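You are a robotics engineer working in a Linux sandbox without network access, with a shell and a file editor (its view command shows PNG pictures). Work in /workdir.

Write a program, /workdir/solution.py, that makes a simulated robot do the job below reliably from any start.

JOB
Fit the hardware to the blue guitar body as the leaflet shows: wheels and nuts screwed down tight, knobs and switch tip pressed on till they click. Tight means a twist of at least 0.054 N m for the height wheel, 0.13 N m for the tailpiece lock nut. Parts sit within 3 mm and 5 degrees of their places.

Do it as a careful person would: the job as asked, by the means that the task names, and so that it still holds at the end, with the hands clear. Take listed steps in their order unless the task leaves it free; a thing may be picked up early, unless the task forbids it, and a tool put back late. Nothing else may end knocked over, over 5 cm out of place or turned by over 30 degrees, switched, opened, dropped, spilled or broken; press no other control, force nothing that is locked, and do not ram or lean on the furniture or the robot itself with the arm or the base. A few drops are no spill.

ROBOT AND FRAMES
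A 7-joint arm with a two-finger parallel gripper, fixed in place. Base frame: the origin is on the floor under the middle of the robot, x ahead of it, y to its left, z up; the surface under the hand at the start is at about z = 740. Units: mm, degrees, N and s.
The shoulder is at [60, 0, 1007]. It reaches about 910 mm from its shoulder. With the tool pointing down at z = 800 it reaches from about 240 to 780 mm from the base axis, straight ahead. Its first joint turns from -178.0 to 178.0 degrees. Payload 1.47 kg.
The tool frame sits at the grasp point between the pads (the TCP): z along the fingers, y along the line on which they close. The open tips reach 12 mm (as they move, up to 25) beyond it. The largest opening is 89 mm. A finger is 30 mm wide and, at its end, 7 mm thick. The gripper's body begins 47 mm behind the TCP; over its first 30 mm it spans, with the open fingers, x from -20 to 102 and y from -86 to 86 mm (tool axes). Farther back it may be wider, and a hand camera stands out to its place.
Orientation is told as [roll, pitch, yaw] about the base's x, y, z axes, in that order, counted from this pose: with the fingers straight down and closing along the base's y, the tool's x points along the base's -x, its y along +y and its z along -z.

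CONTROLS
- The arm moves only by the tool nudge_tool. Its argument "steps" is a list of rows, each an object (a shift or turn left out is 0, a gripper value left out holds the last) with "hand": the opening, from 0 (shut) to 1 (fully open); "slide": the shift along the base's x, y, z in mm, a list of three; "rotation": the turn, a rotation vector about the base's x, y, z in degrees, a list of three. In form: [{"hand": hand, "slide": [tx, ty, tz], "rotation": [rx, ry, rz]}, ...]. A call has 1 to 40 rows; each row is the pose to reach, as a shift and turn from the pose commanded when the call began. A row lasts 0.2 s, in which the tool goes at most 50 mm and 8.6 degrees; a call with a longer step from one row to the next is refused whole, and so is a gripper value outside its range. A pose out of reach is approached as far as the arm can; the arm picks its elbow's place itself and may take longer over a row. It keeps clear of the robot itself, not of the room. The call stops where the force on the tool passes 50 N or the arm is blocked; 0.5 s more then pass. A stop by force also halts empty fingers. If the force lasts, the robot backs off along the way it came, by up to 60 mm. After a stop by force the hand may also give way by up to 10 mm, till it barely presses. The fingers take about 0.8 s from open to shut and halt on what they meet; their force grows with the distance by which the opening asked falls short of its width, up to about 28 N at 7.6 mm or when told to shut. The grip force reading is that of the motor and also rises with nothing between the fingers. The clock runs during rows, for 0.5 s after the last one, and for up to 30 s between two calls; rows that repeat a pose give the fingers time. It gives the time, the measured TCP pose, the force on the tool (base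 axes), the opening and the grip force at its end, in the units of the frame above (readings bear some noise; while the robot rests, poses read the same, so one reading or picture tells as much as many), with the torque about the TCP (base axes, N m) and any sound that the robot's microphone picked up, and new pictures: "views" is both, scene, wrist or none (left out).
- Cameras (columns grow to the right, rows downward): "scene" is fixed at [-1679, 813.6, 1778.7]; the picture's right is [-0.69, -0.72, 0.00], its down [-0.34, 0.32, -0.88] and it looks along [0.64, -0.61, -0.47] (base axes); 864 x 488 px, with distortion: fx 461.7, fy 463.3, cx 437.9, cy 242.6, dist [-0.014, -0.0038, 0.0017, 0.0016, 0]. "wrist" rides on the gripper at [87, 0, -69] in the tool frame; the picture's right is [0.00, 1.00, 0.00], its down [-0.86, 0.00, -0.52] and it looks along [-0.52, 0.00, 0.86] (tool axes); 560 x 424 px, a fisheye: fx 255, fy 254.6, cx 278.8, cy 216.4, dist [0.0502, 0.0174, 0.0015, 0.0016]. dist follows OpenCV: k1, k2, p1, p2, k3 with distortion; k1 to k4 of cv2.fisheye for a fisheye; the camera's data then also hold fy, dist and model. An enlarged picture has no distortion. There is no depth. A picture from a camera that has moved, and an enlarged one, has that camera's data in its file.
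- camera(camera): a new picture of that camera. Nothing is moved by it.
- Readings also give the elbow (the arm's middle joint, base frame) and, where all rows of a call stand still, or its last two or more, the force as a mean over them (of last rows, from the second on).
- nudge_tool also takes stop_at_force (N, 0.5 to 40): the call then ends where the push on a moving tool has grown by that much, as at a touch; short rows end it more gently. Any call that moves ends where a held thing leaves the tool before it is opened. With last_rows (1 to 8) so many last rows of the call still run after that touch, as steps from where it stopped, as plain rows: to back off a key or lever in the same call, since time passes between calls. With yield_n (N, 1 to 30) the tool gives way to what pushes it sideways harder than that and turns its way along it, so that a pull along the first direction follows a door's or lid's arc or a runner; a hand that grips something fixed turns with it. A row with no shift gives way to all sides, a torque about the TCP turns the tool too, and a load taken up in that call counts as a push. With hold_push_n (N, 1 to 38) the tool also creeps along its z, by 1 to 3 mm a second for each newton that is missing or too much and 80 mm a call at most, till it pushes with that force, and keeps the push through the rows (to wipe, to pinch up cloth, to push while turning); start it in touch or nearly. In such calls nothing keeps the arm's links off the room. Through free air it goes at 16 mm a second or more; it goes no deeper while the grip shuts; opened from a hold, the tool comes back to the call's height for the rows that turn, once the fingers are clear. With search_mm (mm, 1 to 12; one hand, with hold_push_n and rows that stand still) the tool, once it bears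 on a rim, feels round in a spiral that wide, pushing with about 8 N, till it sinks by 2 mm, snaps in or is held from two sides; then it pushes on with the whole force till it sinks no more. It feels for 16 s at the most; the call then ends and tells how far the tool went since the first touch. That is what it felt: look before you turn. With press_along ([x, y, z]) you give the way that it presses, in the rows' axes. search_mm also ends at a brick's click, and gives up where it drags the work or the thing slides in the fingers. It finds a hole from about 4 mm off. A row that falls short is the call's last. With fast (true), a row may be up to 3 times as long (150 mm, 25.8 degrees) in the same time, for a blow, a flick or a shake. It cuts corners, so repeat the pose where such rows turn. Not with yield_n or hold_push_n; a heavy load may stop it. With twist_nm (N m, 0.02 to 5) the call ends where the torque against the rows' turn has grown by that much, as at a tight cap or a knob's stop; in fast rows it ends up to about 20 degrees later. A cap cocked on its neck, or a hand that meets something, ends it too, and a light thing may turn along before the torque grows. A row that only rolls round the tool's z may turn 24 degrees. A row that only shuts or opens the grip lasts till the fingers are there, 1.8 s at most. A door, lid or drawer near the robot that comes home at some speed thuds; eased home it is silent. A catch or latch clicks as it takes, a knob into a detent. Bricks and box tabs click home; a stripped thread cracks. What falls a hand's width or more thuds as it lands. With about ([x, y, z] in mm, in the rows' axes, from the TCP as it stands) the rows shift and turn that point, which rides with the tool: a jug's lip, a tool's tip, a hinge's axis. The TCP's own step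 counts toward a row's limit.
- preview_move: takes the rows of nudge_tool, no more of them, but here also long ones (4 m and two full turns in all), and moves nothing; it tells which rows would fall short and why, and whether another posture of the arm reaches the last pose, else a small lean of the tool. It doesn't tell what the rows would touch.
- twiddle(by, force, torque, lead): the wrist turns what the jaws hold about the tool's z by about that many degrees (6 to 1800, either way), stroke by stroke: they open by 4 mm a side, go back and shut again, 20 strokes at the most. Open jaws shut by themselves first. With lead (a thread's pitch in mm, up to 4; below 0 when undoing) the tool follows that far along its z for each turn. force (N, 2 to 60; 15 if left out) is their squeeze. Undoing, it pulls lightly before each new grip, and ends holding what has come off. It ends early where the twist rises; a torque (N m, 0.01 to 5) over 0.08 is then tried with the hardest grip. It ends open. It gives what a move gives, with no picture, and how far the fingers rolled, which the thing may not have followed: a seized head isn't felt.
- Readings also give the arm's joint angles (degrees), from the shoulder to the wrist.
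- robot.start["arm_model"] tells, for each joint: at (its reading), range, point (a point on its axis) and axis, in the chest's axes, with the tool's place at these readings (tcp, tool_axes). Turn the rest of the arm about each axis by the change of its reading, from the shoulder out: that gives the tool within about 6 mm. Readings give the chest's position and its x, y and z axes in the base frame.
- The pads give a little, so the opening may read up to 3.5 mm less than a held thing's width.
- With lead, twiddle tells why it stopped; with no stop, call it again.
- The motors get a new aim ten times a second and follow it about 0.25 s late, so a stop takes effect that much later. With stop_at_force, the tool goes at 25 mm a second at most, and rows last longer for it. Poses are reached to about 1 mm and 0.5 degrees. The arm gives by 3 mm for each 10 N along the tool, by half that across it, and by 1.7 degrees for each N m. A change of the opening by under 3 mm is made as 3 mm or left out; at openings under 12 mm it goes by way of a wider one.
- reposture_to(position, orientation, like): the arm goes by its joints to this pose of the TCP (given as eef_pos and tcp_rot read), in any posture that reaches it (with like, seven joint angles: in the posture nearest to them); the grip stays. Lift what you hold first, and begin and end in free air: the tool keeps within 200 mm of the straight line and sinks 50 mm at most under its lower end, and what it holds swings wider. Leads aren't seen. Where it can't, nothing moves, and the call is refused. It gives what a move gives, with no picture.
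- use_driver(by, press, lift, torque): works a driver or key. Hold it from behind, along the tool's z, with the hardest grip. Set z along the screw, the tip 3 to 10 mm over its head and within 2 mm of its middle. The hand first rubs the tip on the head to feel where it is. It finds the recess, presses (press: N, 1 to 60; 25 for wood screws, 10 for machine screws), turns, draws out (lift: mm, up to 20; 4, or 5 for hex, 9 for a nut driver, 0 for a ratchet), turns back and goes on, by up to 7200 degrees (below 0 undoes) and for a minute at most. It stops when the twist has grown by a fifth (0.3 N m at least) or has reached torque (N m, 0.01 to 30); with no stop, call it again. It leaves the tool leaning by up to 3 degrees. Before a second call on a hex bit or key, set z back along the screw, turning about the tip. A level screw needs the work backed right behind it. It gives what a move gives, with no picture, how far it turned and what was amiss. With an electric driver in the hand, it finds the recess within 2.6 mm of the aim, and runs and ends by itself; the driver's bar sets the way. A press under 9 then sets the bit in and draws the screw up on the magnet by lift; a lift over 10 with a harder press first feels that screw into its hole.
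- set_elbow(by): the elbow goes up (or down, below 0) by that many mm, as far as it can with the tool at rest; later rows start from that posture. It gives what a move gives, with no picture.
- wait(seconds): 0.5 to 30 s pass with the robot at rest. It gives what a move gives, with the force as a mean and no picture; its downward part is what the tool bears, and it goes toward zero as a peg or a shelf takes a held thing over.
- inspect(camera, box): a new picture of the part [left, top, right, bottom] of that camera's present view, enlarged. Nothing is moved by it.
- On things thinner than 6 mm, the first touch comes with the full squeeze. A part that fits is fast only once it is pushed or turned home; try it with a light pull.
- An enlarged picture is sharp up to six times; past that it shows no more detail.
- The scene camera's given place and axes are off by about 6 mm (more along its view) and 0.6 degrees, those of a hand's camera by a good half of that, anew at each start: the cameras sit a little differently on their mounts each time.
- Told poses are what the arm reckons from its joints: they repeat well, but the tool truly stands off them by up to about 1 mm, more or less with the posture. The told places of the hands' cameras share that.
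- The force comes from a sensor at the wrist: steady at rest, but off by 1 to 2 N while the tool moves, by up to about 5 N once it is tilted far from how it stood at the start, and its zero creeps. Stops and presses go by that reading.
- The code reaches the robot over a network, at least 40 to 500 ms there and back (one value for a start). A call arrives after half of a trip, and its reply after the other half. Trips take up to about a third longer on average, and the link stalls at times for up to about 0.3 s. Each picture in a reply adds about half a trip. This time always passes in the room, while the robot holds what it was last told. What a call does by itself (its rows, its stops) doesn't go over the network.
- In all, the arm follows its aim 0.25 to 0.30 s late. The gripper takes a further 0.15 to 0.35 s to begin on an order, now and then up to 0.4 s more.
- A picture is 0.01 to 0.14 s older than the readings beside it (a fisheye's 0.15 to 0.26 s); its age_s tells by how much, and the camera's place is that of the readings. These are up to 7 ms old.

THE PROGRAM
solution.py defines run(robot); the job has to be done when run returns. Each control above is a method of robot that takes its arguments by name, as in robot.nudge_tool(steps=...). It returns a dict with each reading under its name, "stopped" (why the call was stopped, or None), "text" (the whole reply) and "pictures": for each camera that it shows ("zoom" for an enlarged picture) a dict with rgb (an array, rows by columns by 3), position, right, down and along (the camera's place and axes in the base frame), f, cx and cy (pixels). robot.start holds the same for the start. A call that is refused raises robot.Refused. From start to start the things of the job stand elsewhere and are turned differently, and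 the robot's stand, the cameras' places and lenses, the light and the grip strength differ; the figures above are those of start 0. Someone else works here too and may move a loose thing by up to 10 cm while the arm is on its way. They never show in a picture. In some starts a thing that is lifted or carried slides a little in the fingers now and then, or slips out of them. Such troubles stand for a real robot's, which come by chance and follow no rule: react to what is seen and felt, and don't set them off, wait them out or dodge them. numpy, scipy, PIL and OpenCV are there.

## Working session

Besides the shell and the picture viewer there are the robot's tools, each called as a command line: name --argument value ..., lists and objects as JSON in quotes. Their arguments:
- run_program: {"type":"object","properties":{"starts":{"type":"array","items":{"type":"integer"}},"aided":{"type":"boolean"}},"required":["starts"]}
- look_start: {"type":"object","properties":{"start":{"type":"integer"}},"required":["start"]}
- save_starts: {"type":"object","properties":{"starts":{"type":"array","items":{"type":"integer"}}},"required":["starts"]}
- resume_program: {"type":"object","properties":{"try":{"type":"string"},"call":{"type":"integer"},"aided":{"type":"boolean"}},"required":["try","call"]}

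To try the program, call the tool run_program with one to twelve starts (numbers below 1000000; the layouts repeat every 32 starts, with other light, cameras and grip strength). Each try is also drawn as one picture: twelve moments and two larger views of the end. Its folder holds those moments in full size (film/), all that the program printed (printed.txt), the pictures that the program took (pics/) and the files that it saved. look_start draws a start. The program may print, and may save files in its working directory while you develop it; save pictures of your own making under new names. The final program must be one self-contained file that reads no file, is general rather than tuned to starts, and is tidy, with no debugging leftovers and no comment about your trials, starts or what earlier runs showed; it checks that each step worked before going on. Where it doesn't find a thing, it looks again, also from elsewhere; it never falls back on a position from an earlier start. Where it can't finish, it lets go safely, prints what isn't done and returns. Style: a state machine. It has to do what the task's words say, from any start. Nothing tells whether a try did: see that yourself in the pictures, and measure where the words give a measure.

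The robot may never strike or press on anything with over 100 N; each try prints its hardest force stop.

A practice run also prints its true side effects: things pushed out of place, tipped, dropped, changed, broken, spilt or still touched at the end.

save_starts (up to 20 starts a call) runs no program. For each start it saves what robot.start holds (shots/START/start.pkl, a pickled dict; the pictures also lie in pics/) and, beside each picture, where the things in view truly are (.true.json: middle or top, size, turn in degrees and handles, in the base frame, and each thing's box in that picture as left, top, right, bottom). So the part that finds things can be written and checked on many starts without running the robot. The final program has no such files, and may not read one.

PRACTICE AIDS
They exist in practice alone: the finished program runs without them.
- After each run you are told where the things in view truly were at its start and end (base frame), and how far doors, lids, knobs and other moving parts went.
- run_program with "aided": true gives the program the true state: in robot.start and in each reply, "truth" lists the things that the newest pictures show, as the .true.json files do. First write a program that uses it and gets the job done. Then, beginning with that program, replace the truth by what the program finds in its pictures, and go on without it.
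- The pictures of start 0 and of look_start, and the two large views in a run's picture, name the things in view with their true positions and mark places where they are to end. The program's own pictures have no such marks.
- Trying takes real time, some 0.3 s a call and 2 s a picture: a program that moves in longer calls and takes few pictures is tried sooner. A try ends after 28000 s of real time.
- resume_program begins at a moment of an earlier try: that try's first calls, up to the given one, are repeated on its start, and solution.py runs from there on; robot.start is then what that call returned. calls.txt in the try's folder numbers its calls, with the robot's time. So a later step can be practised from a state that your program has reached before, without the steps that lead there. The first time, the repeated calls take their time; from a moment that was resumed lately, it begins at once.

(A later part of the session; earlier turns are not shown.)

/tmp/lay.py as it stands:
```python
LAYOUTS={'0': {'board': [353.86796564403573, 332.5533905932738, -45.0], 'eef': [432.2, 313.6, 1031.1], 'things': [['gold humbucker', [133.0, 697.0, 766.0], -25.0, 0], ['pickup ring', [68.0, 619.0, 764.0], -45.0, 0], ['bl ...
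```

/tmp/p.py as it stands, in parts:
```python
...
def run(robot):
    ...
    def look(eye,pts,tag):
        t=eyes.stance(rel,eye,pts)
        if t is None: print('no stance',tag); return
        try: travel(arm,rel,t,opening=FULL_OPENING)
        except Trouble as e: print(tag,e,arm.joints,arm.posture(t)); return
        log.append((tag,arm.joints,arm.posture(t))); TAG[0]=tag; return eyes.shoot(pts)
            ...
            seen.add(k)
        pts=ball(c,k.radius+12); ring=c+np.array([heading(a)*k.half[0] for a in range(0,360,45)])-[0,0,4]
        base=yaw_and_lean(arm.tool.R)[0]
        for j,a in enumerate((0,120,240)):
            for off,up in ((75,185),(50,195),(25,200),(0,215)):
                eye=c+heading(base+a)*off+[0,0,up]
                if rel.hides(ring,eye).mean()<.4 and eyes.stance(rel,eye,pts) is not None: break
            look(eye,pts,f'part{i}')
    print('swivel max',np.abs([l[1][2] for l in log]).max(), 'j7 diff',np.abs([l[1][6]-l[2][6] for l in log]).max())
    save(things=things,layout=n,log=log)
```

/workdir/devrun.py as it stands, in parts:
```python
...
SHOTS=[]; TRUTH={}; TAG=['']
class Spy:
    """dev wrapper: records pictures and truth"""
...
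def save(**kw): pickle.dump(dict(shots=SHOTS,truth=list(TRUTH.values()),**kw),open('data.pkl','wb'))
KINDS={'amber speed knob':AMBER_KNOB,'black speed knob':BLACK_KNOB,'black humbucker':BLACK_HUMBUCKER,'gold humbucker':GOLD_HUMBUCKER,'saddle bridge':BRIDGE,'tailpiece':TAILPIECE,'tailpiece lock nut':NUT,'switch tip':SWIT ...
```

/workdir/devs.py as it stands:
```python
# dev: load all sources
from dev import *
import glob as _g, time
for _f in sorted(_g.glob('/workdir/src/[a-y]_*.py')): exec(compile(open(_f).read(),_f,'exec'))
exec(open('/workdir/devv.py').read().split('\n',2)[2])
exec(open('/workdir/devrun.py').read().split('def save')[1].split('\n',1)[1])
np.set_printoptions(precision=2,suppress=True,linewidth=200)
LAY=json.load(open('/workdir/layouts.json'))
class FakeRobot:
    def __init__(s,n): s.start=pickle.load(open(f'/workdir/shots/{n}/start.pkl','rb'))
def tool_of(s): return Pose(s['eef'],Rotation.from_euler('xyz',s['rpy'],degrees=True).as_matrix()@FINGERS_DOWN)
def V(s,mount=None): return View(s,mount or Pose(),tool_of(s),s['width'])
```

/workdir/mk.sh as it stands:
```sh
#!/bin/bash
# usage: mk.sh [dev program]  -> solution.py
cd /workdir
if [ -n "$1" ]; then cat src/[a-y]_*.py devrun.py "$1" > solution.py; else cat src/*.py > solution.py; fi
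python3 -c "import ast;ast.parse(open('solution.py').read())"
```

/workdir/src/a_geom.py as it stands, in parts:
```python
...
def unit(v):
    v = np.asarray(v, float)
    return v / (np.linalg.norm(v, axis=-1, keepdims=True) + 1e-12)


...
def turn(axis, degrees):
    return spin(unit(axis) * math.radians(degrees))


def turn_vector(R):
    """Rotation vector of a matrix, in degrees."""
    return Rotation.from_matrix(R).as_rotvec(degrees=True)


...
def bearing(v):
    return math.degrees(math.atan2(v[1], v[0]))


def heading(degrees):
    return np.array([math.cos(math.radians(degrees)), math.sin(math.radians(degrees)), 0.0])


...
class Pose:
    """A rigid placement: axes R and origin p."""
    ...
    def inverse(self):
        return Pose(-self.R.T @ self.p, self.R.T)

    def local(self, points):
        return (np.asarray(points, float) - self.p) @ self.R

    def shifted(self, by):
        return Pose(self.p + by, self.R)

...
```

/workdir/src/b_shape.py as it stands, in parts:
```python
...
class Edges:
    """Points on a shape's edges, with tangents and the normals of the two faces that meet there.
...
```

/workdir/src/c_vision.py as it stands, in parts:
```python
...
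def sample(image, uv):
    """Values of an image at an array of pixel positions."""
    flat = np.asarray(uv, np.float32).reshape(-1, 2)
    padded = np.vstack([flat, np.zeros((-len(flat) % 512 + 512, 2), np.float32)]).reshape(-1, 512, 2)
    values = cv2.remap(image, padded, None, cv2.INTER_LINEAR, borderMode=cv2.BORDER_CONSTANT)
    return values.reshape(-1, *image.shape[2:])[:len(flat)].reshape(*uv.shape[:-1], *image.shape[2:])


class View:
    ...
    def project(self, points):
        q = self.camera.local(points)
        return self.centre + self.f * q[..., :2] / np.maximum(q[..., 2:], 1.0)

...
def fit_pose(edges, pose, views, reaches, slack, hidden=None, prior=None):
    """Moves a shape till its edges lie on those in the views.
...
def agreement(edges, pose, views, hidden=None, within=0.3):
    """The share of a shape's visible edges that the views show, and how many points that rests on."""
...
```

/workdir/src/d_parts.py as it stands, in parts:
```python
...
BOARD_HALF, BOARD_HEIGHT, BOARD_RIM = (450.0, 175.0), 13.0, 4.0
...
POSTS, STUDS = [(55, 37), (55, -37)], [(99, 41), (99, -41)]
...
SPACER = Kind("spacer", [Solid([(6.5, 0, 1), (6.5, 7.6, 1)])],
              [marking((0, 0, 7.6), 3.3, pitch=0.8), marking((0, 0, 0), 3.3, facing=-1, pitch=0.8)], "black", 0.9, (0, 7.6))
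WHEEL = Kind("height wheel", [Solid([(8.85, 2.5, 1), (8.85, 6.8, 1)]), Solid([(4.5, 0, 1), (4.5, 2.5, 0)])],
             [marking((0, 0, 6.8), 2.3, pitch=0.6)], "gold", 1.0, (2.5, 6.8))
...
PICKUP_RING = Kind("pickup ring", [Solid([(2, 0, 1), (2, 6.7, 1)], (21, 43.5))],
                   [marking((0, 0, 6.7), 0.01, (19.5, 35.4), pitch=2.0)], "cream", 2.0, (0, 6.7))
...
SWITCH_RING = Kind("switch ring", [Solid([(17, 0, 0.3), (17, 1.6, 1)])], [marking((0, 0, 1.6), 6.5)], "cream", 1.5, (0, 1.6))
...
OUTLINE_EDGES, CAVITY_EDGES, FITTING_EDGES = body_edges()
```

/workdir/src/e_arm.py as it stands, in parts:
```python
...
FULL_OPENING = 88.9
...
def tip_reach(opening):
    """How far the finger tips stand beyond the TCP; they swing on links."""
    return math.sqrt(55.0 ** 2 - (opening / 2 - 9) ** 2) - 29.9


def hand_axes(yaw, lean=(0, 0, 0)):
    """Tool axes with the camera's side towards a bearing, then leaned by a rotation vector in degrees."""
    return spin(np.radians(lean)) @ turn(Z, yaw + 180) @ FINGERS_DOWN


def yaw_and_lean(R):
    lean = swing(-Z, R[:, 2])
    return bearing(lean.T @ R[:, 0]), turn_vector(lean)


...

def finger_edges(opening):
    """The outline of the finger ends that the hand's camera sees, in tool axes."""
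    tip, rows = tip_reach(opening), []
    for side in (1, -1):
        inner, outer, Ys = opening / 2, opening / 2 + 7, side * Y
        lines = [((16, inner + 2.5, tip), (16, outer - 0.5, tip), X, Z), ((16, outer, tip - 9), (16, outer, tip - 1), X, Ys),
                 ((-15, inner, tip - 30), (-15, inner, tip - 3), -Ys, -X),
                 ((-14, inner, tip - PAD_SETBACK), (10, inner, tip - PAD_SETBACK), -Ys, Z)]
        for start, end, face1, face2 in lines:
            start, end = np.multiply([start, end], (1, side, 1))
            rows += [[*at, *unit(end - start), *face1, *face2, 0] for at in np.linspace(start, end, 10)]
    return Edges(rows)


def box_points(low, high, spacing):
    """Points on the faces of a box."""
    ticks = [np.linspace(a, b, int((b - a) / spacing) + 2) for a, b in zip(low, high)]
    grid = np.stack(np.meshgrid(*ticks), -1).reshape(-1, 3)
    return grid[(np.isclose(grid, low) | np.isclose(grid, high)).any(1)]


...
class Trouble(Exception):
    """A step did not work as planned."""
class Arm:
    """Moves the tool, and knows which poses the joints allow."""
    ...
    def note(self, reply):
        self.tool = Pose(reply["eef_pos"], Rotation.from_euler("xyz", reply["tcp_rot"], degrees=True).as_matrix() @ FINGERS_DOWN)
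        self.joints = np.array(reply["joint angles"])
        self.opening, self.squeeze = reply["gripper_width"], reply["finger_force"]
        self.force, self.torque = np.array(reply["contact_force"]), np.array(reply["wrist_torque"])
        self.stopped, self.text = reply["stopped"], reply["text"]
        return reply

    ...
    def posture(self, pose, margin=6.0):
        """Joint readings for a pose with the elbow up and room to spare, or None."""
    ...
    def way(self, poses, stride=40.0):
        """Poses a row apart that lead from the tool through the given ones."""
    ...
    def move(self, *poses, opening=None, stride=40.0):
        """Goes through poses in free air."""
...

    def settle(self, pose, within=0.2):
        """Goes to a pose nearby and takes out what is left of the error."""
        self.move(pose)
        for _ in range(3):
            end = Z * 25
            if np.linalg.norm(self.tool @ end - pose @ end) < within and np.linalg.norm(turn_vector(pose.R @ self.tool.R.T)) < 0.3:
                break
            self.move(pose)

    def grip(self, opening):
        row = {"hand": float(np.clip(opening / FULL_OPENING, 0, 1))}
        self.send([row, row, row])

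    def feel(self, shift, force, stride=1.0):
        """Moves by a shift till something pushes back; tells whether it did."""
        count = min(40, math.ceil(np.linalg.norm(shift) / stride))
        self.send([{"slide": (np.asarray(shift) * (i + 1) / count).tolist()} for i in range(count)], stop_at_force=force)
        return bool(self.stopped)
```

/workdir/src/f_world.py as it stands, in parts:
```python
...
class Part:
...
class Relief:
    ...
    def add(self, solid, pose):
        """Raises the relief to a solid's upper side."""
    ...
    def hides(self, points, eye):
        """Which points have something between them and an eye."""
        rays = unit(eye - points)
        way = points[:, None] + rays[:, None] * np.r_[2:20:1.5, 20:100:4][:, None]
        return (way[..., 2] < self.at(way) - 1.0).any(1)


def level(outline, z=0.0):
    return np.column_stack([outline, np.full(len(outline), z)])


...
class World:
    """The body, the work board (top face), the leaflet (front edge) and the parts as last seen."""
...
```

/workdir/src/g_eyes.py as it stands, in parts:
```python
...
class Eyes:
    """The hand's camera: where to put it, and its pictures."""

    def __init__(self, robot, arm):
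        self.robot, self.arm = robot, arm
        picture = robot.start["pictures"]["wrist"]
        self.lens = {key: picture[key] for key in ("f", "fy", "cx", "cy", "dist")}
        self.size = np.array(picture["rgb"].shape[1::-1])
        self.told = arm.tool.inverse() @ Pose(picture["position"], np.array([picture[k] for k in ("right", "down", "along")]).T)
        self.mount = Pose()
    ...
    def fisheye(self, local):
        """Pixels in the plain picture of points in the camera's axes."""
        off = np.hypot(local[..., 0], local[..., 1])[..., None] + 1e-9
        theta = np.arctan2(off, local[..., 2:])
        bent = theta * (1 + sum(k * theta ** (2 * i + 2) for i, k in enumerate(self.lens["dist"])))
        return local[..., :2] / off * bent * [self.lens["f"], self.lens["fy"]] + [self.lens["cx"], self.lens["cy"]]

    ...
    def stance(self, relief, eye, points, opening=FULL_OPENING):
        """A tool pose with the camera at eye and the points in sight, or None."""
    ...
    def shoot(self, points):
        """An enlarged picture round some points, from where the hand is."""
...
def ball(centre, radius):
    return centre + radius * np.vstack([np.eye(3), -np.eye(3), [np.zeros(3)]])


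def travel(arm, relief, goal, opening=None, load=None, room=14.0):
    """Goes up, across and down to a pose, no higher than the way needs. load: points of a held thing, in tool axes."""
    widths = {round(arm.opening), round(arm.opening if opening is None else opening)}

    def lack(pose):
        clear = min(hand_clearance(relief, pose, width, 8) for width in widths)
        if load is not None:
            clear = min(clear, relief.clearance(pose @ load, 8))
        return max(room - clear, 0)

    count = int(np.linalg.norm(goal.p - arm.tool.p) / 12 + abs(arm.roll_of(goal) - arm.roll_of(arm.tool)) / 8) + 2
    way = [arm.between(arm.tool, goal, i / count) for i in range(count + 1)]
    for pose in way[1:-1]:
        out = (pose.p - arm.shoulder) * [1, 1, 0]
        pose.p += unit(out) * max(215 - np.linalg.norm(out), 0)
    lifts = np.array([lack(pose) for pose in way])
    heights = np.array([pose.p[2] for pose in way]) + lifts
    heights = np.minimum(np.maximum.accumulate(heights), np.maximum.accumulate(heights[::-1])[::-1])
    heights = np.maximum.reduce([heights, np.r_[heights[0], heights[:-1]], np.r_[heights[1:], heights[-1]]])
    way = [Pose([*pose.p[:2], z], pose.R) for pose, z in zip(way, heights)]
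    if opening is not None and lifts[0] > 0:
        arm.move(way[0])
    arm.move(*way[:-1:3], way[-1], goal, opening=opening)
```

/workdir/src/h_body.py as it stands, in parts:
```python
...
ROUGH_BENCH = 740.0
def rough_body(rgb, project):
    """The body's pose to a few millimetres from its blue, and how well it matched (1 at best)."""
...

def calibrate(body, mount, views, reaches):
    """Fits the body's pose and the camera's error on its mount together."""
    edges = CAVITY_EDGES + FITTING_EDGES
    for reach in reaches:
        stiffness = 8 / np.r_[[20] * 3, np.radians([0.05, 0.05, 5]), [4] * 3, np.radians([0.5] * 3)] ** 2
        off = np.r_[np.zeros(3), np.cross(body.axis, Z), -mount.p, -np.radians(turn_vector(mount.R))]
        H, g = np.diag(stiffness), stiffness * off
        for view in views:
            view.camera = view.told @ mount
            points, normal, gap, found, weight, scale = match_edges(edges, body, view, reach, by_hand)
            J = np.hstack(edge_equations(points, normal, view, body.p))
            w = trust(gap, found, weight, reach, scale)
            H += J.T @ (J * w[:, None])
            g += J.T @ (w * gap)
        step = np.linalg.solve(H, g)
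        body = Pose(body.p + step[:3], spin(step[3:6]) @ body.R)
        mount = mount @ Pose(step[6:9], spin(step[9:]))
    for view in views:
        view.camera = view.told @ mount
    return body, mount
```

View /tmp/a.png

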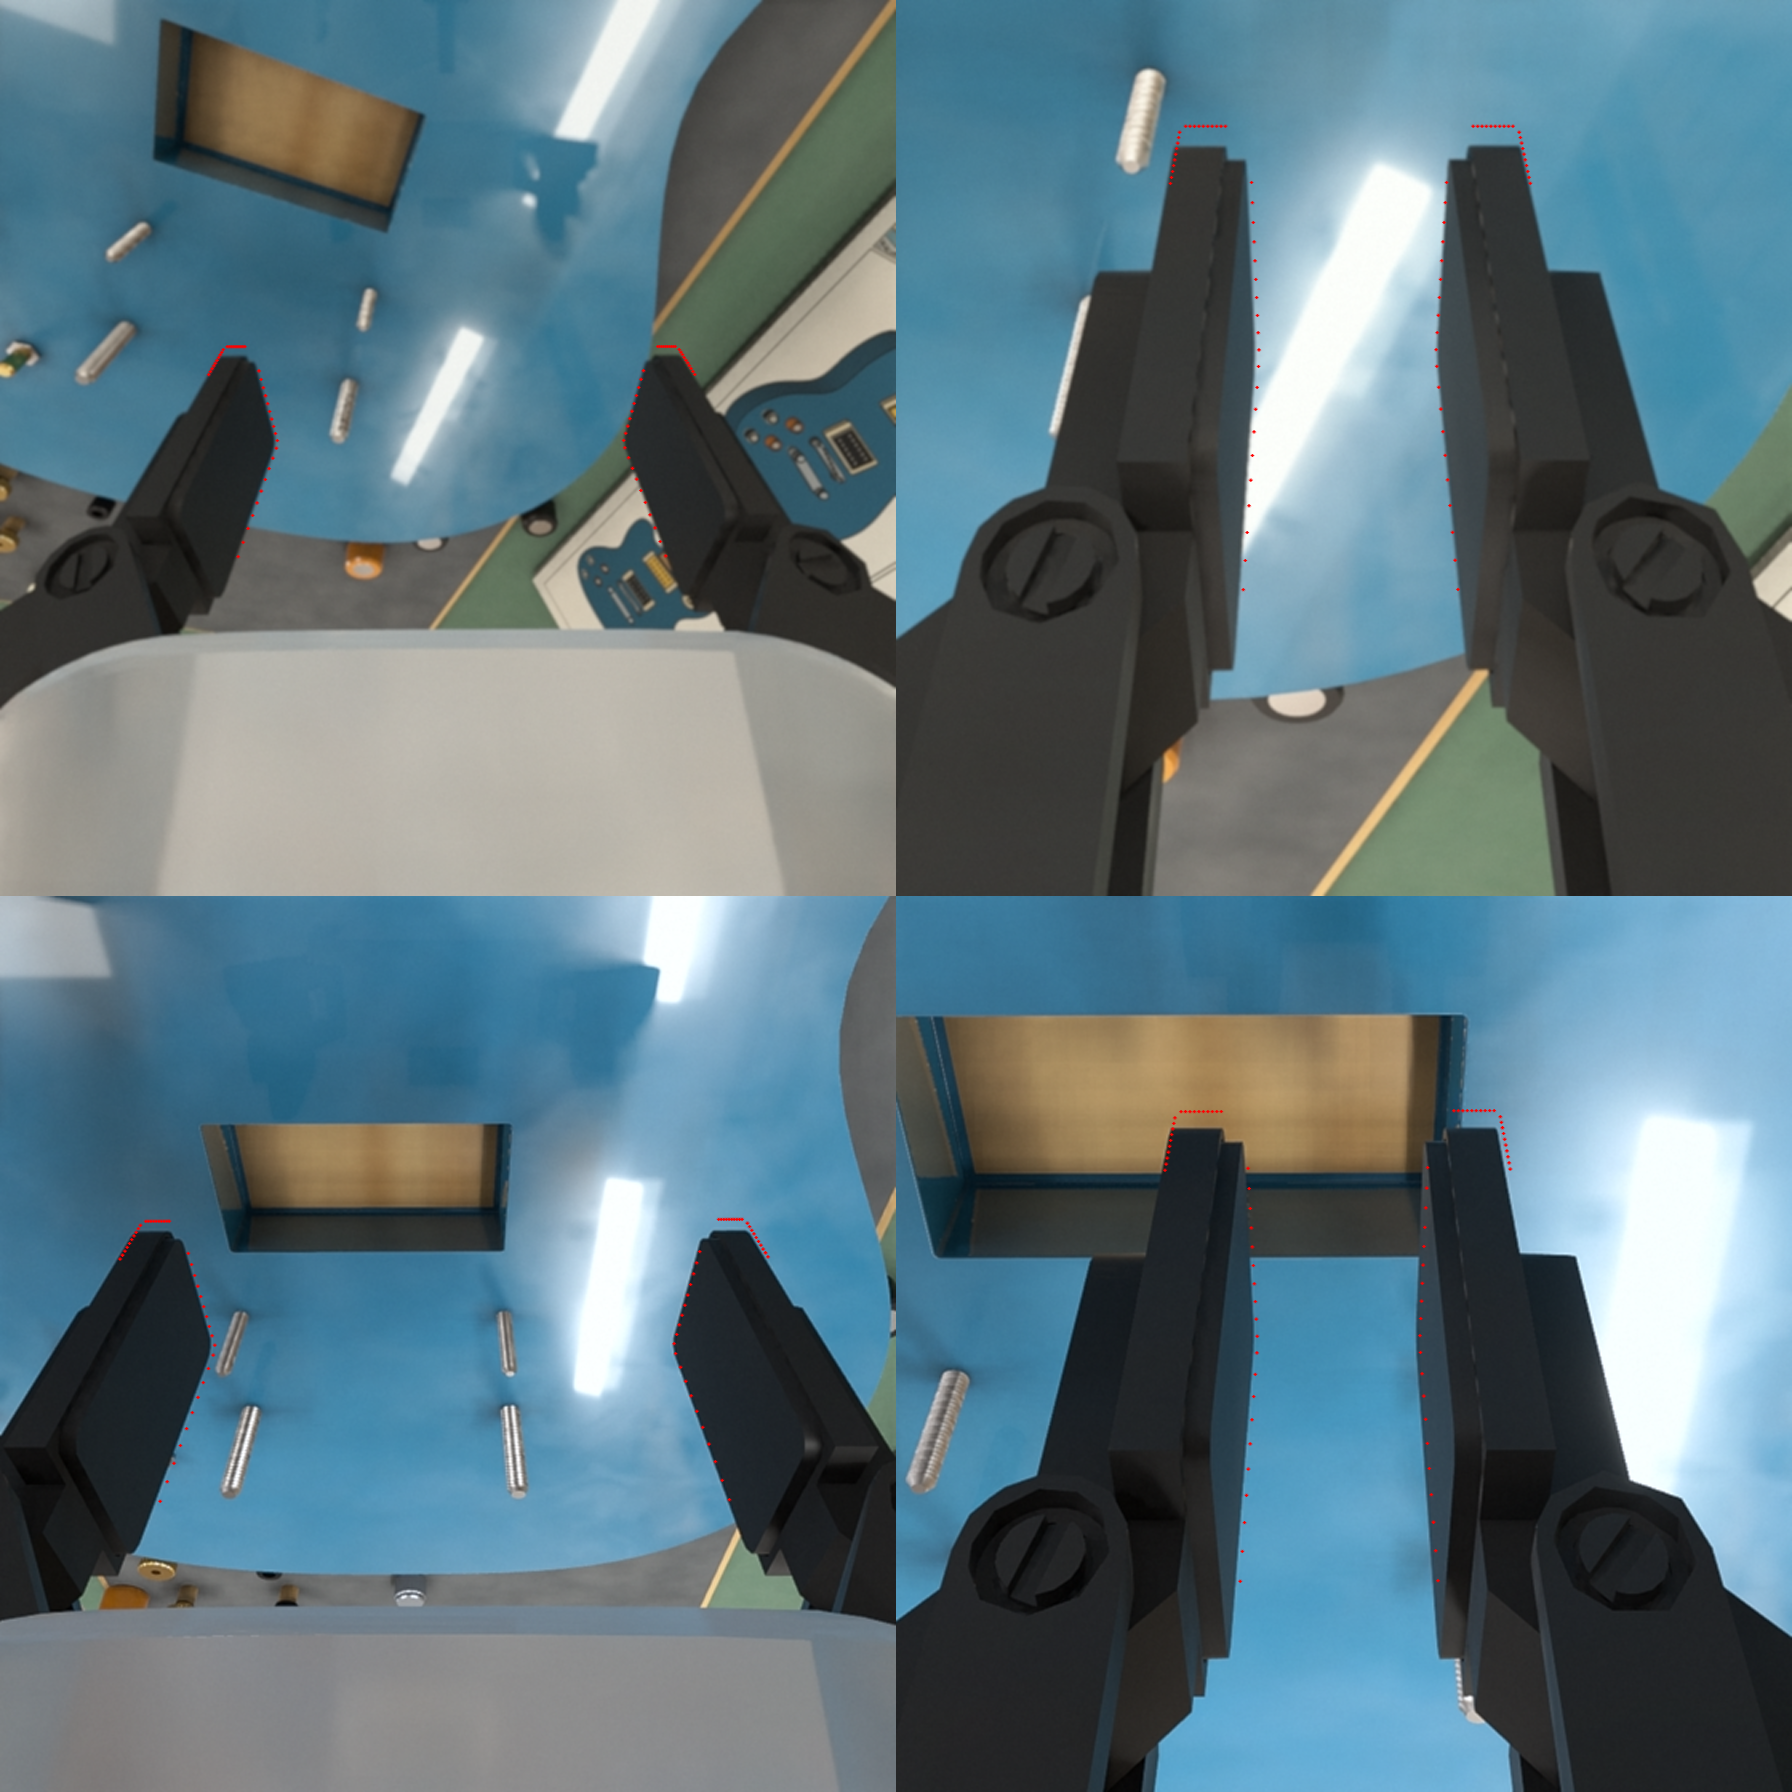

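```bash
cd /workdir && python3 - <<'EOF'
p='src/e_arm.py'; s=open(p).read()
a=s.index('def finger_edges'); b=s.index('def box_points')
s=s[:a]+'''def finger_edges(opening):
    """The sides of the finger ends as the hand's camera sees them, in tool axes."""
    tip, rows = tip_reach(opening), []
    for side in (1, -1):
        for x, y, low, high in ((15, 6.8, -10, -3), (-15, 0.2, -28, -4)):
            faces = (X, side * Y) if x > 0 else (-X, -side * Y)
            rows += [[x, side * (opening / 2 + y), tip + z, *Z, *faces[0], *faces[1], 0] for z in np.linspace(low, high, 15)]
    return Edges(rows)


'''+s[b:]
s=s.replace('''    def settle(self''','''    def raise_elbow(self):
        """Rolls of the tool make the elbow sink sideways; this brings it back up."""
        upright = self.posture(self.tool, 0)
        if upright is not None and np.abs(self.joints - upright)[[2, 4]].max() > 20:
            self.note(self.robot.set_elbow(by=100))

    def settle(self''')
open(p,'w').write(s)
p='src/g_eyes.py'; s=open(p).read()
s=s.replace("    arm.move(*way[:-1:3], way[-1], goal, opening=opening)\n","    arm.move(*way[:-1:3], way[-1], goal, opening=opening)\n    arm.raise_elbow()\n")
open(p,'w').write(s)
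p='src/h_body.py'; s=open(p).read()
s=s.replace('''def calibrate(body, mount, views, reaches):
    """Fits the body's pose and the camera's error on its mount together."""
    edges = CAVITY_EDGES + FITTING_EDGES
''','''def calibrate(body, mount, views, reaches):
    """Fits the body's pose, at the height it has, and the camera's error on its mount together."""
    edges = CAVITY_EDGES + FITTING_EDGES
''').replace("np.r_[[20] * 3, np.radians([0.05","np.r_[20, 20, 0.001, np.radians([0.05")
s+='''def patch(frame, u, v, z=0.0):
    """A grid of points over ranges of a frame's x and y."""
    return frame @ level(np.dstack(np.meshgrid(np.linspace(*u, 5), np.linspace(*v, 5))).reshape(-1, 2), z)


def find_leaflet(world, view):
    """The middle of the leaflet's front edge on the bench, from where its white paper begins; or None."""
    u, v = np.arange(-400, 560, 2.0), np.arange(178, 330, 1.0)
    grid = world.board @ np.dstack([*np.meshgrid(u, v), np.full((len(v), len(u)), -BOARD_HEIGHT)])
    colour = sample(view.rgb, view.project(grid)).astype(float)
    bench = np.median(colour[:20][colour[:20].max(-1) > 0], 0)
    paper = (colour.min(-1) > 1.3 * bench.min()) & (np.ptp(colour / bench.mean(), axis=-1) < 0.25 * colour.mean(-1) / bench.mean())
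    paper = cv2.morphologyEx(paper.astype(np.uint8), cv2.MORPH_OPEN, np.ones((3, 21), np.uint8))
    columns = np.flatnonzero(paper.any(0))
    front = np.column_stack([u[columns], v[paper.argmax(0)[columns]]])
    best = np.zeros(len(front), bool)
    for a, b in zip(front[::4], front[50::4]):
        on_line = np.abs(np.cross(level(front - a), unit(level([b - a])))[:, 2]) < 2.5
        best = on_line if on_line.sum() > best.sum() and abs(bearing(b - a)) < 20 else best
    if best.sum() < 100:
        return None
    slope, offset = np.polyfit(*front[best].T, 1)
    middle = (front[best, 0].min() + front[best, 0].max()) / 2
    return world.board @ Pose((middle, slope * middle + offset, -BOARD_HEIGHT), turn(Z, bearing((1, slope))))


'''
open(p,'w').write(s)
EOF
cat > src/i_scout.py <<'EOF'
class Scout:
    """Finds out where everything is."""

    def __init__(self, robot, arm, eyes):
        self.robot, self.arm, self.eyes = robot, arm, eyes
        self.world = None

    def look(self, eye, points, relief=None):
        """A view of some points from eye, or None if the camera cannot get there."""
        relief = relief or self.world.relief()
        tool = self.eyes.stance(relief, eye, points, self.arm.opening)
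        if tool is None:
            return None
        travel(self.arm, relief, tool)
        return self.eyes.shoot(points)

    def find_body(self):
        arm, eyes = self.arm, self.eyes
        picture = self.robot.start["pictures"]["wrist"]
        for azimuth in (0, 50, -50, 100, -100, None):
            camera = arm.tool @ eyes.told
            body, match = rough_body(picture["rgb"], lambda points: eyes.fisheye(camera.local(points)))
            if match > 0.4:
                break
            if azimuth is None:
                raise Trouble("the guitar body is not in sight")
            arm.move(Pose([*arm.tool.p[:2], ROUGH_BENCH + 350], arm.tool.R))
            arm.move(Pose(heading(azimuth) * 400 + Z * (ROUGH_BENCH + 350), hand_axes(azimuth)))
            picture = self.robot.camera(camera="wrist")["pictures"]["wrist"]
        arm.move(Pose([*arm.tool.p[:2], max(arm.tool.p[2], ROUGH_BENCH + 330)], arm.tool.R), opening=FULL_OPENING)
        self.world = World(body)
        view = self.look(body @ (0, 30, 360), patch(body, (-230, 250), (-170, 170)))
        if view is None:
            raise Trouble("the guitar body is out of reach")
        body, match = rough_body(view.rgb, view.project)
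        body = fit_pose(OUTLINE_EDGES + CAVITY_EDGES, body, [view], (10, 10, 6, 6, 3, 3), (20, 20, 1, 0.05, 0.05, 5), by_hand)
        self.world = world = World(body)
        for u in (90, 0, 180):
            points = patch(world.board, (u - 290, u + 290), (170, 280), -BOARD_HEIGHT)
            view = self.look(body @ (u, 80, 360), points)
            world.leaflet = view and find_leaflet(world, view)
            if world.leaflet:
                return
        world.leaflet = world.board @ Pose((90, BOARD_HALF[1] + 25, -BOARD_HEIGHT))

    def true_camera(self):
        """Feels the height of the body, then fits the camera's mount to views of the body from all round."""
        arm, eyes, world = self.arm, self.eyes, self.world
        relief, spot = world.relief(), world.body @ (-35, -55, 0)
        above = Pose(spot + Z * (tip_reach(20) + 12), hand_axes(arm.azimuth(spot)))
        travel(arm, relief, above, opening=20)
        fingers = eyes.shoot(arm.tool @ ball(Z * 12, 24))
        if not arm.feel(-Z * 24, 2.0, 0.6):
            raise Trouble("the body's top was not felt")
        body = Pose([*world.body.p[:2], arm.tool.p[2] - tip_reach(arm.opening)], world.body.R)
        arm.move(above)
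        views = []
        for roll, height in ((0, 70), (-130, 110), (-50, 70), (50, 110), (130, 70)):
            travel(arm, relief, Pose(body @ (25, -10, height), hand_axes(arm.azimuth(body.p) - roll)), opening=FULL_OPENING)
            views += [eyes.shoot(patch(body, *ranges, 10)) for ranges in (((-125, -65), (-45, 95)), ((-15, 110), (-50, 50)),
                                                                          ((60, 165), (-140, -65)))]
        body, eyes.mount = calibrate(body, Pose(), views, (7, 7, 5, 5, 4, 3, 3, 2, 2, 1, 1, 0.6, 0.6, 0.6))
        match = agreement(CAVITY_EDGES + FITTING_EDGES, body, views, by_hand)[0]
        print("cal", body.p, turn_vector(body.R), eyes.mount.p, turn_vector(eyes.mount.R), match)
        if match < 0.45:
            raise Trouble("the body's fittings are not where its outline puts them")
        fingers.camera = fingers.told @ eyes.mount
        seen = fit_pose(finger_edges(fingers.opening), fingers.tool, [fingers], (1.5, 1, 0.5, 0.5), (0.01, 0.01, 0.01) * 2)
        seen = fit_pose(finger_edges(fingers.opening), fingers.tool, [fingers], (1.5, 1, 0.5, 0.5), (1, 1, 0.01, 0.01, 0.01, 0.01))
        eyes.grip_offset = fingers.tool.local(seen.p) * Y
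        print("fingers", fingers.tool.local(seen.p))
        self.world = World(body)
        self.world.leaflet = world.leaflet


EOF
cat > p_collect.py <<'EOF'
def run(robot):
    robot=Spy(robot); arm=Arm(robot); eyes=Eyes(robot,arm); sc=Scout(robot,arm,eyes)
    n,L=min(LAYOUTS.items(),key=lambda kv:np.linalg.norm(np.subtract(kv[1]['eef'],arm.tool.p)))
    TAG[0]='body'; sc.find_body(); w=sc.world
    lf=[t for t in L['things'] if 'leaflet' in t[0]]
    print('leaflet',w.leaflet.p,bearing(w.leaflet.R[:,0]),(Pose([*lf[0][1][:2],740],turn(Z,lf[0][2]))@[0,-96.5,0],lf[0][2]) if lf else '')
    TAG[0]='leaflet'; eyes.shoot(w.leaflet@np.array([[30,0,0],[210,0,0],[210,60,110],[30,60,110.]]))
    TAG[0]='cal'; sc.true_camera(); w=sc.world; board=w.board
    print('true',L['board'],board.p)
    rel=w.relief(); log=[]
    def look(eye,pts,tag):
        TAG[0]=tag
        try: v=sc.look(eye,pts,rel)
        except Trouble as e: print(tag,e,arm.joints); return
        if v is None: print('no stance',tag)
        else: log.append((tag,arm.joints,arm.posture(arm.tool)))
    for (u,v),ur,vr in (((170,-140),(40,300),(-235,-30)),((370,-110),(260,510),(-235,10)),((370,100),(260,510),(-20,230)),((170,140),(40,300),(-30,240)),
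                   ((-360,100),(-540,-190),(-30,240)),((-330,-110),(-540,-110),(-235,30))):
        look(board@[u,v,290],patch(board,ur,vr),'survey')
    things=[t for t in L['things'] if t[0] in KINDS]
    seen=set()
    for i,(name,c,y,tilt) in sorted(enumerate(things),key=lambda t:arm.azimuth(np.array(t[1][1])),reverse=True):
        k=KINDS[name]; c=np.array(c,float)
        if k in(WHEEL,SPACER,PICKUP_RING,SWITCH_RING):
            if k in seen or int(n)%3: continue
            seen.add(k)
        pts=ball(c,k.radius+12); ring=c+np.array([heading(a)*k.half[0] for a in range(0,360,45)])-[0,0,4]
        base=yaw_and_lean(arm.tool.R)[0]
        for j,a in enumerate((0,120,240)):
            for off,up in ((75,185),(50,195),(25,200),(0,215)):
                eye=c+heading(base+a)*off+[0,0,up]
                if rel.hides(ring,eye).mean()<.4 and eyes.stance(rel,eye,pts) is not None: break
            look(eye,pts,f'part{i}')
    print('swivel max',np.abs([l[1][2] for l in log]).max(), 'j7 diff',np.abs([l[1][6]-l[2][6] for l in log if l[2] is not None]).max())
    save(things=things,layout=n,log=log,mount=(eyes.mount.p,eyes.mount.R),body=(w.body.p,w.body.R),leaflet=(w.leaflet.p,w.leaflet.R))
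EOF
(echo -n "LAYOUTS="; cat layouts.json; echo) > /tmp/lay.py; cat /tmp/lay.py p_collect.py > /tmp/p.py; ./mk.sh /tmp/p.py
```

```text
(no output)
```

run_program --starts '[9,15]' --aided true

```text
start 9: the program ran to its end; ended at 208 s after 138 calls; force stops 0; side effects: none; picture: runs/013_start9/film.png
truly, at the start (base frame, mm): gold humbucker middle [633.0, 501.0, 766.0], turned 73.0 degrees; pickup ring middle [486.0, 490.0, 764.0], turned -90.0 degrees; black humbucker middle [613.0, 364.0, 766.0], turned -109.0 degrees; pickup ring middle [486.0, 410.0, 764.0], turned -90.0 degrees; saddle bridge middle [530.0, 575.0, 746.0], turned 122.0 degrees; tailpiece middle [371.0, 420.0, 758.0], turned -90.0 degrees; tailpiece spacer middle [418.0, -190.0, 765.0], turned -90.0 degrees; tailpiece spacer middle [418.0, -245.0, 765.0], turned -90.0 degrees; switch ring middle [386.0, -315.0, 762.0], turned -90.0 degrees; height wheel middle [361.0, -190.0, 764.0], turned -90.0 degrees; height wheel middle [361.0, -245.0, 764.0], turned -90.0 degrees; tailpiece lock nut middle [316.0, -246.0, 758.0], turned 99.0 degrees; amber speed knob middle [691.0, -208.0, 747.0], turned -167.0 degrees; amber speed knob middle [645.0, -160.0, 760.0], turned -167.0 degrees; black speed knob middle [457.0, -229.0, 760.0], turned -151.0 degrees; black speed knob middle [341.0, -154.0, 760.0], turned -177.0 degrees
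truly, at the end (base frame, mm): gold humbucker middle [633.0, 501.0, 766.0], turned 73.0 degrees; pickup ring middle [486.0, 490.0, 764.0], turned -90.0 degrees; black humbucker middle [613.0, 364.0, 766.0], turned -109.0 degrees; pickup ring middle [486.0, 410.0, 764.0], turned -90.0 degrees; saddle bridge middle [530.0, 575.0, 746.0], turned 122.0 degrees; tailpiece middle [371.0, 420.0, 758.0], turned -90.0 degrees; tailpiece spacer middle [418.0, -190.0, 765.0], turned -90.0 degrees; tailpiece spacer middle [418.0, -245.0, 765.0], turned -90.0 degrees; switch ring middle [386.0, -315.0, 762.0], turned -90.0 degrees; height wheel middle [361.0, -190.0, 764.0], turned -90.0 degrees; height wheel middle [361.0, -245.0, 764.0], turned -90.0 degrees; tailpiece lock nut middle [316.0, -246.0, 758.0], turned 99.0 degrees; amber speed knob middle [691.0, -208.0, 747.0], turned -167.0 degrees; amber speed knob middle [645.0, -160.0, 760.0], turned -167.0 degrees; black speed knob middle [457.0, -229.0, 760.0], turned -151.0 degrees; black speed knob middle [341.0, -154.0, 760.0], turned -177.0 degrees
leaflet [723.21   0.58 738.38] -85.4725682787681 (array([723.87,  -0.41, 740.  ]), -85.0)
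cal [485.29  85.99 797.21] [  0.03  -0.01 -90.11] [ 1.24 -1.83 -3.47] [-0.02 -0.21  0.14] 0.7550966332828598
fingers [0.31 0.25 0.  ]
true [485.9999999999999, 85.0, -90.0] [485.31  84.99 753.21]
swivel max 33.5 j7 diff 14.77962832718939

start 15: the program ran to its end; ended at 228 s after 141 calls; force stops 0; side effects: none; picture: runs/013_start15/film.png
truly, at the start (base frame, mm): gold humbucker middle [230.0, 823.0, 759.0], turned 143.0 degrees; pickup ring middle [174.0, 655.0, 764.0], turned -45.0 degrees; black humbucker middle [141.0, 507.0, 766.0], turned -127.0 degrees; pickup ring middle [231.0, 598.0, 764.0], turned -45.0 degrees; saddle bridge middle [59.0, 580.0, 760.0], turned -2.0 degrees; tailpiece middle [101.0, 453.0, 749.0], turned 39.0 degrees; switch ring middle [672.0, 15.0, 762.0], turned -45.0 degrees; tailpiece lock nut middle [571.0, 24.0, 758.0], turned -164.0 degrees; amber speed knob middle [717.0, 374.0, 753.0], turned -111.0 degrees; amber speed knob middle [675.0, 230.0, 760.0], turned -48.0 degrees; black speed knob middle [773.0, 285.0, 760.0], turned -39.0 degrees; black speed knob middle [700.0, 167.0, 760.0], turned -29.0 degrees
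truly, at the end (base frame, mm): pickup ring middle [174.0, 655.0, 764.0], turned -45.0 degrees; black humbucker middle [141.0, 507.0, 766.0], turned -127.0 degrees; pickup ring middle [231.0, 598.0, 764.0], turned -45.0 degrees; saddle bridge middle [59.0, 580.0, 760.0], turned -2.0 degrees; tailpiece middle [101.0, 453.0, 749.0], turned 39.0 degrees; tailpiece spacer middle [607.0, 126.0, 765.0], turned -45.0 degrees; tailpiece spacer middle [646.0, 87.0, 765.0], turned -45.0 degrees; switch ring middle [672.0, 15.0, 762.0], turned -45.0 degrees; height wheel middle [566.0, 86.0, 764.0], turned -45.0 degrees; tailpiece lock nut middle [571.0, 24.0, 758.0], turned -164.0 degrees; height wheel middle [605.0, 47.0, 764.0], turned -45.0 degrees; tailpiece lock nut middle [654.0, 122.0, 758.0], turned -79.0 degrees; amber speed knob middle [717.0, 374.0, 753.0], turned -111.0 degrees; amber speed knob middle [675.0, 230.0, 760.0], turned -48.0 degrees; black speed knob middle [773.0, 285.0, 760.0], turned -39.0 degrees; black speed knob middle [700.0, 167.0, 760.0], turned -29.0 degrees
leaflet [701.1  467.81 738.16] -45.151694013248324 (array([698.76, 460.76, 740.  ]), -45.0)
cal [458.5  369.43 797.31] [  0.06   0.03 -45.05] [ 1.45 -0.85 -5.37] [-0.73  0.03  0.02] 0.7037946542600927
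fingers [ 0.05 -0.65 -0.  ]
true [459.86796564403573, 368.5533905932738, -45.0] [459.2  368.78 753.31]
swivel max 40.5 j7 diff 10.529128319467148
```

```bash
cd /workdir
cat > mech.py <<'EOF'
def startup(robot):
    global arm,eyes,sc,w,R
    R=robot; arm=Arm(robot); eyes=Eyes(robot,arm); sc=Scout(robot,arm,eyes)
    n,L=min(LAYOUTS.items(),key=lambda kv:np.linalg.norm(np.subtract(kv[1]['eef'],arm.tool.p)))
    TAG[0]='start'; sc.find_body(); sc.true_camera(); w=sc.world
    for name,c,y,tilt in L['things']:
        if name in KINDS:
            k=KINDS[name]; w.parts.append(Part(k,Pose(np.array(c,float)-k.middle,turn(Z,y))))
def say(t):
    print(t,'| p',w.body.local(arm.tool.p),'F',arm.force,'T',arm.torque,'w',arm.opening,arm.squeeze,'|',arm.stopped,'|',
          ' / '.join(l for l in arm.text.split('\n') if not l.startswith(('time','eef','tcp','contact_f','wrist_t','gripper_w','finger_f','joint an','elbow','chest','truth'))) [:400])
def locate(part):
    c=part.centre; k=part.kind; views=[]; base=yaw_and_lean(arm.tool.R)[0]; rel=w.relief()
    for a in (0,120,240):
        v=sc.look(c+heading(base+a)*60+Z*190,ball(c,k.radius+8),rel)
        if v: views.append(v)
    p=fit_pose(k.edges,part.pose,views,(2,2,1,1,.5,.5),(3,3,1,.1,.1,.1 if k.round else 3),by_hand)
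    print('locate',k.name,p.p-part.pose.p,agreement(k.edges,p,views,by_hand)); part.pose=p
def pick(part,yaw,tip,extra=10):
    k=part.kind; width=2*k.half[0] if k.round or abs(math.sin(math.radians(yaw-bearing(part.pose.R[:,0]))))>.7 else 2*k.half[1]
    A=hand_axes(yaw); t=Pose(part.pose.p+Z*(tip+tip_reach(width))-A@eyes.grip_offset,A)
    travel(arm,w.relief(),t.shifted(Z*(k.height+12)),opening=width+extra); arm.settle(t.shifted(Z*(k.height+6))); arm.move(t,stride=5); say('at grasp'); arm.grip(0); say('gripped')
    held=arm.tool.inverse()@part.pose; w.parts.remove(part); arm.move(t.shifted(Z*30),stride=10); return held
def hover(part,held,goal,up,yaw,pts=None):
    k=part.kind
    if k.round: goal=Pose(goal.p,hand_axes(yaw)@held.R)
    t=goal.shifted(Z*up)@held.inverse()
    travel(arm,w.relief(),t.shifted(Z*5),load=held@k.hull); arm.settle(t); TAG[0]='hover '+k.name
    v=eyes.shoot(np.vstack([ball(goal.p+Z*up,k.radius+8),ball(goal.p,k.radius)]))
    p=fit_pose(k.edges,arm.tool@held,[v],(1.5,1,1,.5,.5),(1,1,.15,.3,.3,.01 if k.round else 1),by_hand)
    new=arm.tool.inverse()@p; print('in hand',held.p,new.p,turn_vector(new.R@held.R.T),agreement(k.edges,p,[v],by_hand))
    b=fit_pose(CAVITY_EDGES+FITTING_EDGES,w.body,[v],(1,1,.5,.5),(1,1,.01,.001,.001,.001),by_hand); print('body seen',b.p-w.body.p)
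    OVER.append((len(SHOTS)-1,k.name,p.p,p.R))
    new=Pose(new.p,held.R if k.round else new.R)
    arm.settle(goal.shifted(Z*up)@new.inverse()); print('off',(arm.tool@new).p-goal.p); return new
OVER=[]
def foot(held): return w.body.local((arm.tool@held).p)
def release(part,held,extra=8):
    part.pose=arm.tool@held; w.parts.append(part); arm.grip(arm.opening+extra); say('released'); arm.move(arm.tool.shifted(Z*45),stride=10)
    TAG[0]='after '+part.kind.name; v=eyes.shoot(ball(part.centre,part.kind.radius+15))
    p=fit_pose(part.kind.edges,part.pose,[v],(2,2,1,1,.5,.5),(.3,.3,3,.1,.1,.1),by_hand); print('after',w.body.local(p.p))
def get(kind): return [p for p in w.parts if p.kind is kind and p.pose.p[2]<770][0]
def place(at,z=0): return w.body@Pose((*at,z))
def done(): save(over=OVER,mount=(eyes.mount.p,eyes.mount.R),body=(w.body.p,w.body.R))
EOF
cat > p_m1.py <<'EOF'
def run(robot):
    robot=Spy(robot); startup(robot); yaw=bearing(w.body.R[:,1])
    for at in STUDS:
        p=get(SPACER); locate(p); h=pick(p,yaw,0.6); h=hover(p,h,place(at),29,yaw)
        arm.feel(-Z*32,4); say('spacer down'); print(foot(h)); release(p,h)
    for at in POSTS[:1]:
        p=get(WHEEL); locate(p); h=pick(p,yaw,0.6); h=hover(p,h,place(at),22,yaw)
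        arm.feel(-Z*22,3,.6); say('wheel down'); print(foot(h))
        for i in range(4):
            arm.note(robot.twiddle(by=720,lead=0.7,force=15,torque=0.07)); say('twiddle'); print(foot(h)); TAG[0]='tw'; eyes.shoot(ball(place(at,12).p,22))
        release(p,h)
    done()
EOF
cat /tmp/lay.py mech.py p_m1.py > /tmp/p.py; ./mk.sh /tmp/p.py
```

```text
(no output)
```

run_program --starts '[12]' --aided true

```text
start 12: the program ran to its end; ended at 317 s after 127 calls; force stops 0; side effects: none; picture: runs/014_start12/film.png
truly, at the start (base frame, mm): gold humbucker middle [527.0, 368.0, 766.0], turned -156.0 degrees; pickup ring middle [436.0, 340.0, 764.0], turned -90.0 degrees; black humbucker middle [551.0, 260.0, 766.0], turned -90.0 degrees; pickup ring middle [436.0, 260.0, 764.0], turned -90.0 degrees; saddle bridge middle [319.0, 354.0, 760.0], turned 31.0 degrees; tailpiece middle [321.0, 270.0, 758.0], turned -90.0 degrees; tailpiece spacer middle [368.0, -340.0, 765.0], turned -90.0 degrees; tailpiece spacer middle [368.0, -395.0, 765.0], turned -90.0 degrees; switch ring middle [336.0, -465.0, 762.0], turned -90.0 degrees; height wheel middle [311.0, -340.0, 764.0], turned -90.0 degrees; tailpiece lock nut middle [326.0, -305.0, 758.0], turned 107.0 degrees; height wheel middle [311.0, -395.0, 764.0], turned -90.0 degrees; tailpiece lock nut middle [437.0, -385.0, 758.0], turned -40.0 degrees; amber speed knob middle [274.0, -402.0, 760.0], turned -1.0 degrees; amber speed knob middle [407.0, -332.0, 760.0], turned -46.0 degrees; black speed knob middle [455.0, -315.0, 760.0], turned -117.0 degrees
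truly, at the end (base frame, mm): gold humbucker middle [527.0, 368.0, 766.0], turned -156.0 degrees; pickup ring middle [436.0, 340.0, 764.0], turned -90.0 degrees; black humbucker middle [551.0, 260.0, 766.0], turned -90.0 degrees; pickup ring middle [436.0, 260.0, 764.0], turned -90.0 degrees; saddle bridge middle [319.0, 354.0, 760.0], turned 31.0 degrees; tailpiece middle [321.0, 270.0, 758.0], turned -90.0 degrees; tailpiece spacer middle [476.0, -163.0, 801.0], turned -90.0 degrees; tailpiece spacer middle [396.0, -162.0, 801.0], turned -90.0 degrees; switch ring middle [336.0, -465.0, 762.0], turned -90.0 degrees; height wheel middle [473.0, -119.0, 801.0], turned 54.0 degrees; tailpiece lock nut middle [326.0, -305.0, 758.0], turned 107.0 degrees; amber speed knob middle [274.0, -402.0, 760.0], turned -1.0 degrees; amber speed knob middle [407.0, -332.0, 760.0], turned -46.0 degrees; black speed knob middle [455.0, -315.0, 760.0], turned -117.0 degrees; black speed knob middle [624.0, -173.0, 747.0], turned -66.0 degrees; guitar body middle [435.0, -66.0, 788.0], turned -90.0 degrees
 [-0.03  0.01 -0.01] w 20.7 0.1 | None | mean force: [0.18, 0.39, 0.08] / joints allow a turn about the tool's z of: [200.0, -150.0]
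after [ 98.85 -40.46  -0.03]
locate height wheel [ 0.38 -0.25  0.54] (np.float64(0.4701137319037698), np.float64(410.0))
at grasp | p [ 274.8  -125.54  -10.98] F [ 0.1  0.4 -0.1] T [-0.04  0.02  0.  ] w 27.9 0.1 | None | joints allow a turn about the tool's z of: [270.0, -130.0]
gripped | p [ 274.9  -125.64  -10.88] F [0.2 0.4 0.2] T [-0.06  0.04  0.  ] w 18.1 27.9 | None | mean force: [0.18, 0.33, 0.05] / joints allow a turn about the tool's z of: [270.0, -130.0]
in hand [ 0.32  0.95 25.36] [ 0.22  0.64 25.36] [-0.01  0.03  0.  ] (np.float64(0.6082622887039342), np.float64(132.0))
body seen [ 0.02 -0.05 -0.  ]
off [ 0.   -0.52 22.1 ]
wheel down | p [54.73 36.67 27.86] F [-0.8  0.3 -0.1] T [0.02 0.04 0.  ] w 18.1 27.7 | stopped in row 33: the force on the tool changed by as much as was asked; the commanded pose now lies on the row's line, as far along as the tool got | joints allow a turn about the tool's z of: [190.0, -160.0] / stopped in row 33: the force on the tool changed by as much as was asked; the commanded pose now lies on the row's line, as far along as the tool got
[55.37 37.01  2.5 ]
twiddle | p [54.73 36.87 26.26] F [0.4 0.6 0.3] T [-0.08  0.06 -0.01] w 27.6 0.1 | None | mean force: [0.39, 0.69, 0.15] / fingers rolled: 720.0 / strokes: 6
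[55.29 37.33  0.9 ]
twiddle | p [54.23 36.57 24.96] F [0.1 0.7 0.3] T [-0.11  0.03 -0.01] w 26.8 0.1 | the twist at the wrist rose to the torque asked for | mean force: [0.28, 0.71, 0.26] / fingers rolled: 439.0 / strokes: 5 / stopped: the twist at the wrist rose to the torque asked for
[54.92 36.59 -0.4 ]
twiddle | p [53.83 36.97 24.96] F [0.2 0.6 0.1] T [-0.09  0.03  0.  ] w 25.6 0.1 | the twist at the wrist rose to the torque asked for | mean force: [0.32, 0.68, 0.04] / fingers rolled: 43.0 / strokes: 2 / stopped: the twist at the wrist rose to the torque asked for
[54.2  36.42 -0.4 ]
twiddle | p [53.93 37.17 24.96] F [0.1 0.4 0. ] T [-0.07  0.03 -0.01] w 25.6 0.1 | the twist at the wrist rose to the torque asked for | mean force: [0.18, 0.61, -0.28] / fingers rolled: 47.0 / strokes: 2 / stopped: the twist at the wrist rose to the torque asked for
[54.18 36.52 -0.4 ]
released | p [53.93 37.07 24.96] F [ 0.2  0.7 -0.1] T [-0.12  0.04 -0.01] w 33.6 0.2 | None | mean force: [0.16, 0.53, -0.03] / joints allow a turn about the tool's z of: [100.0, -250.0]
after [54.17 36.59 -0.64]
```

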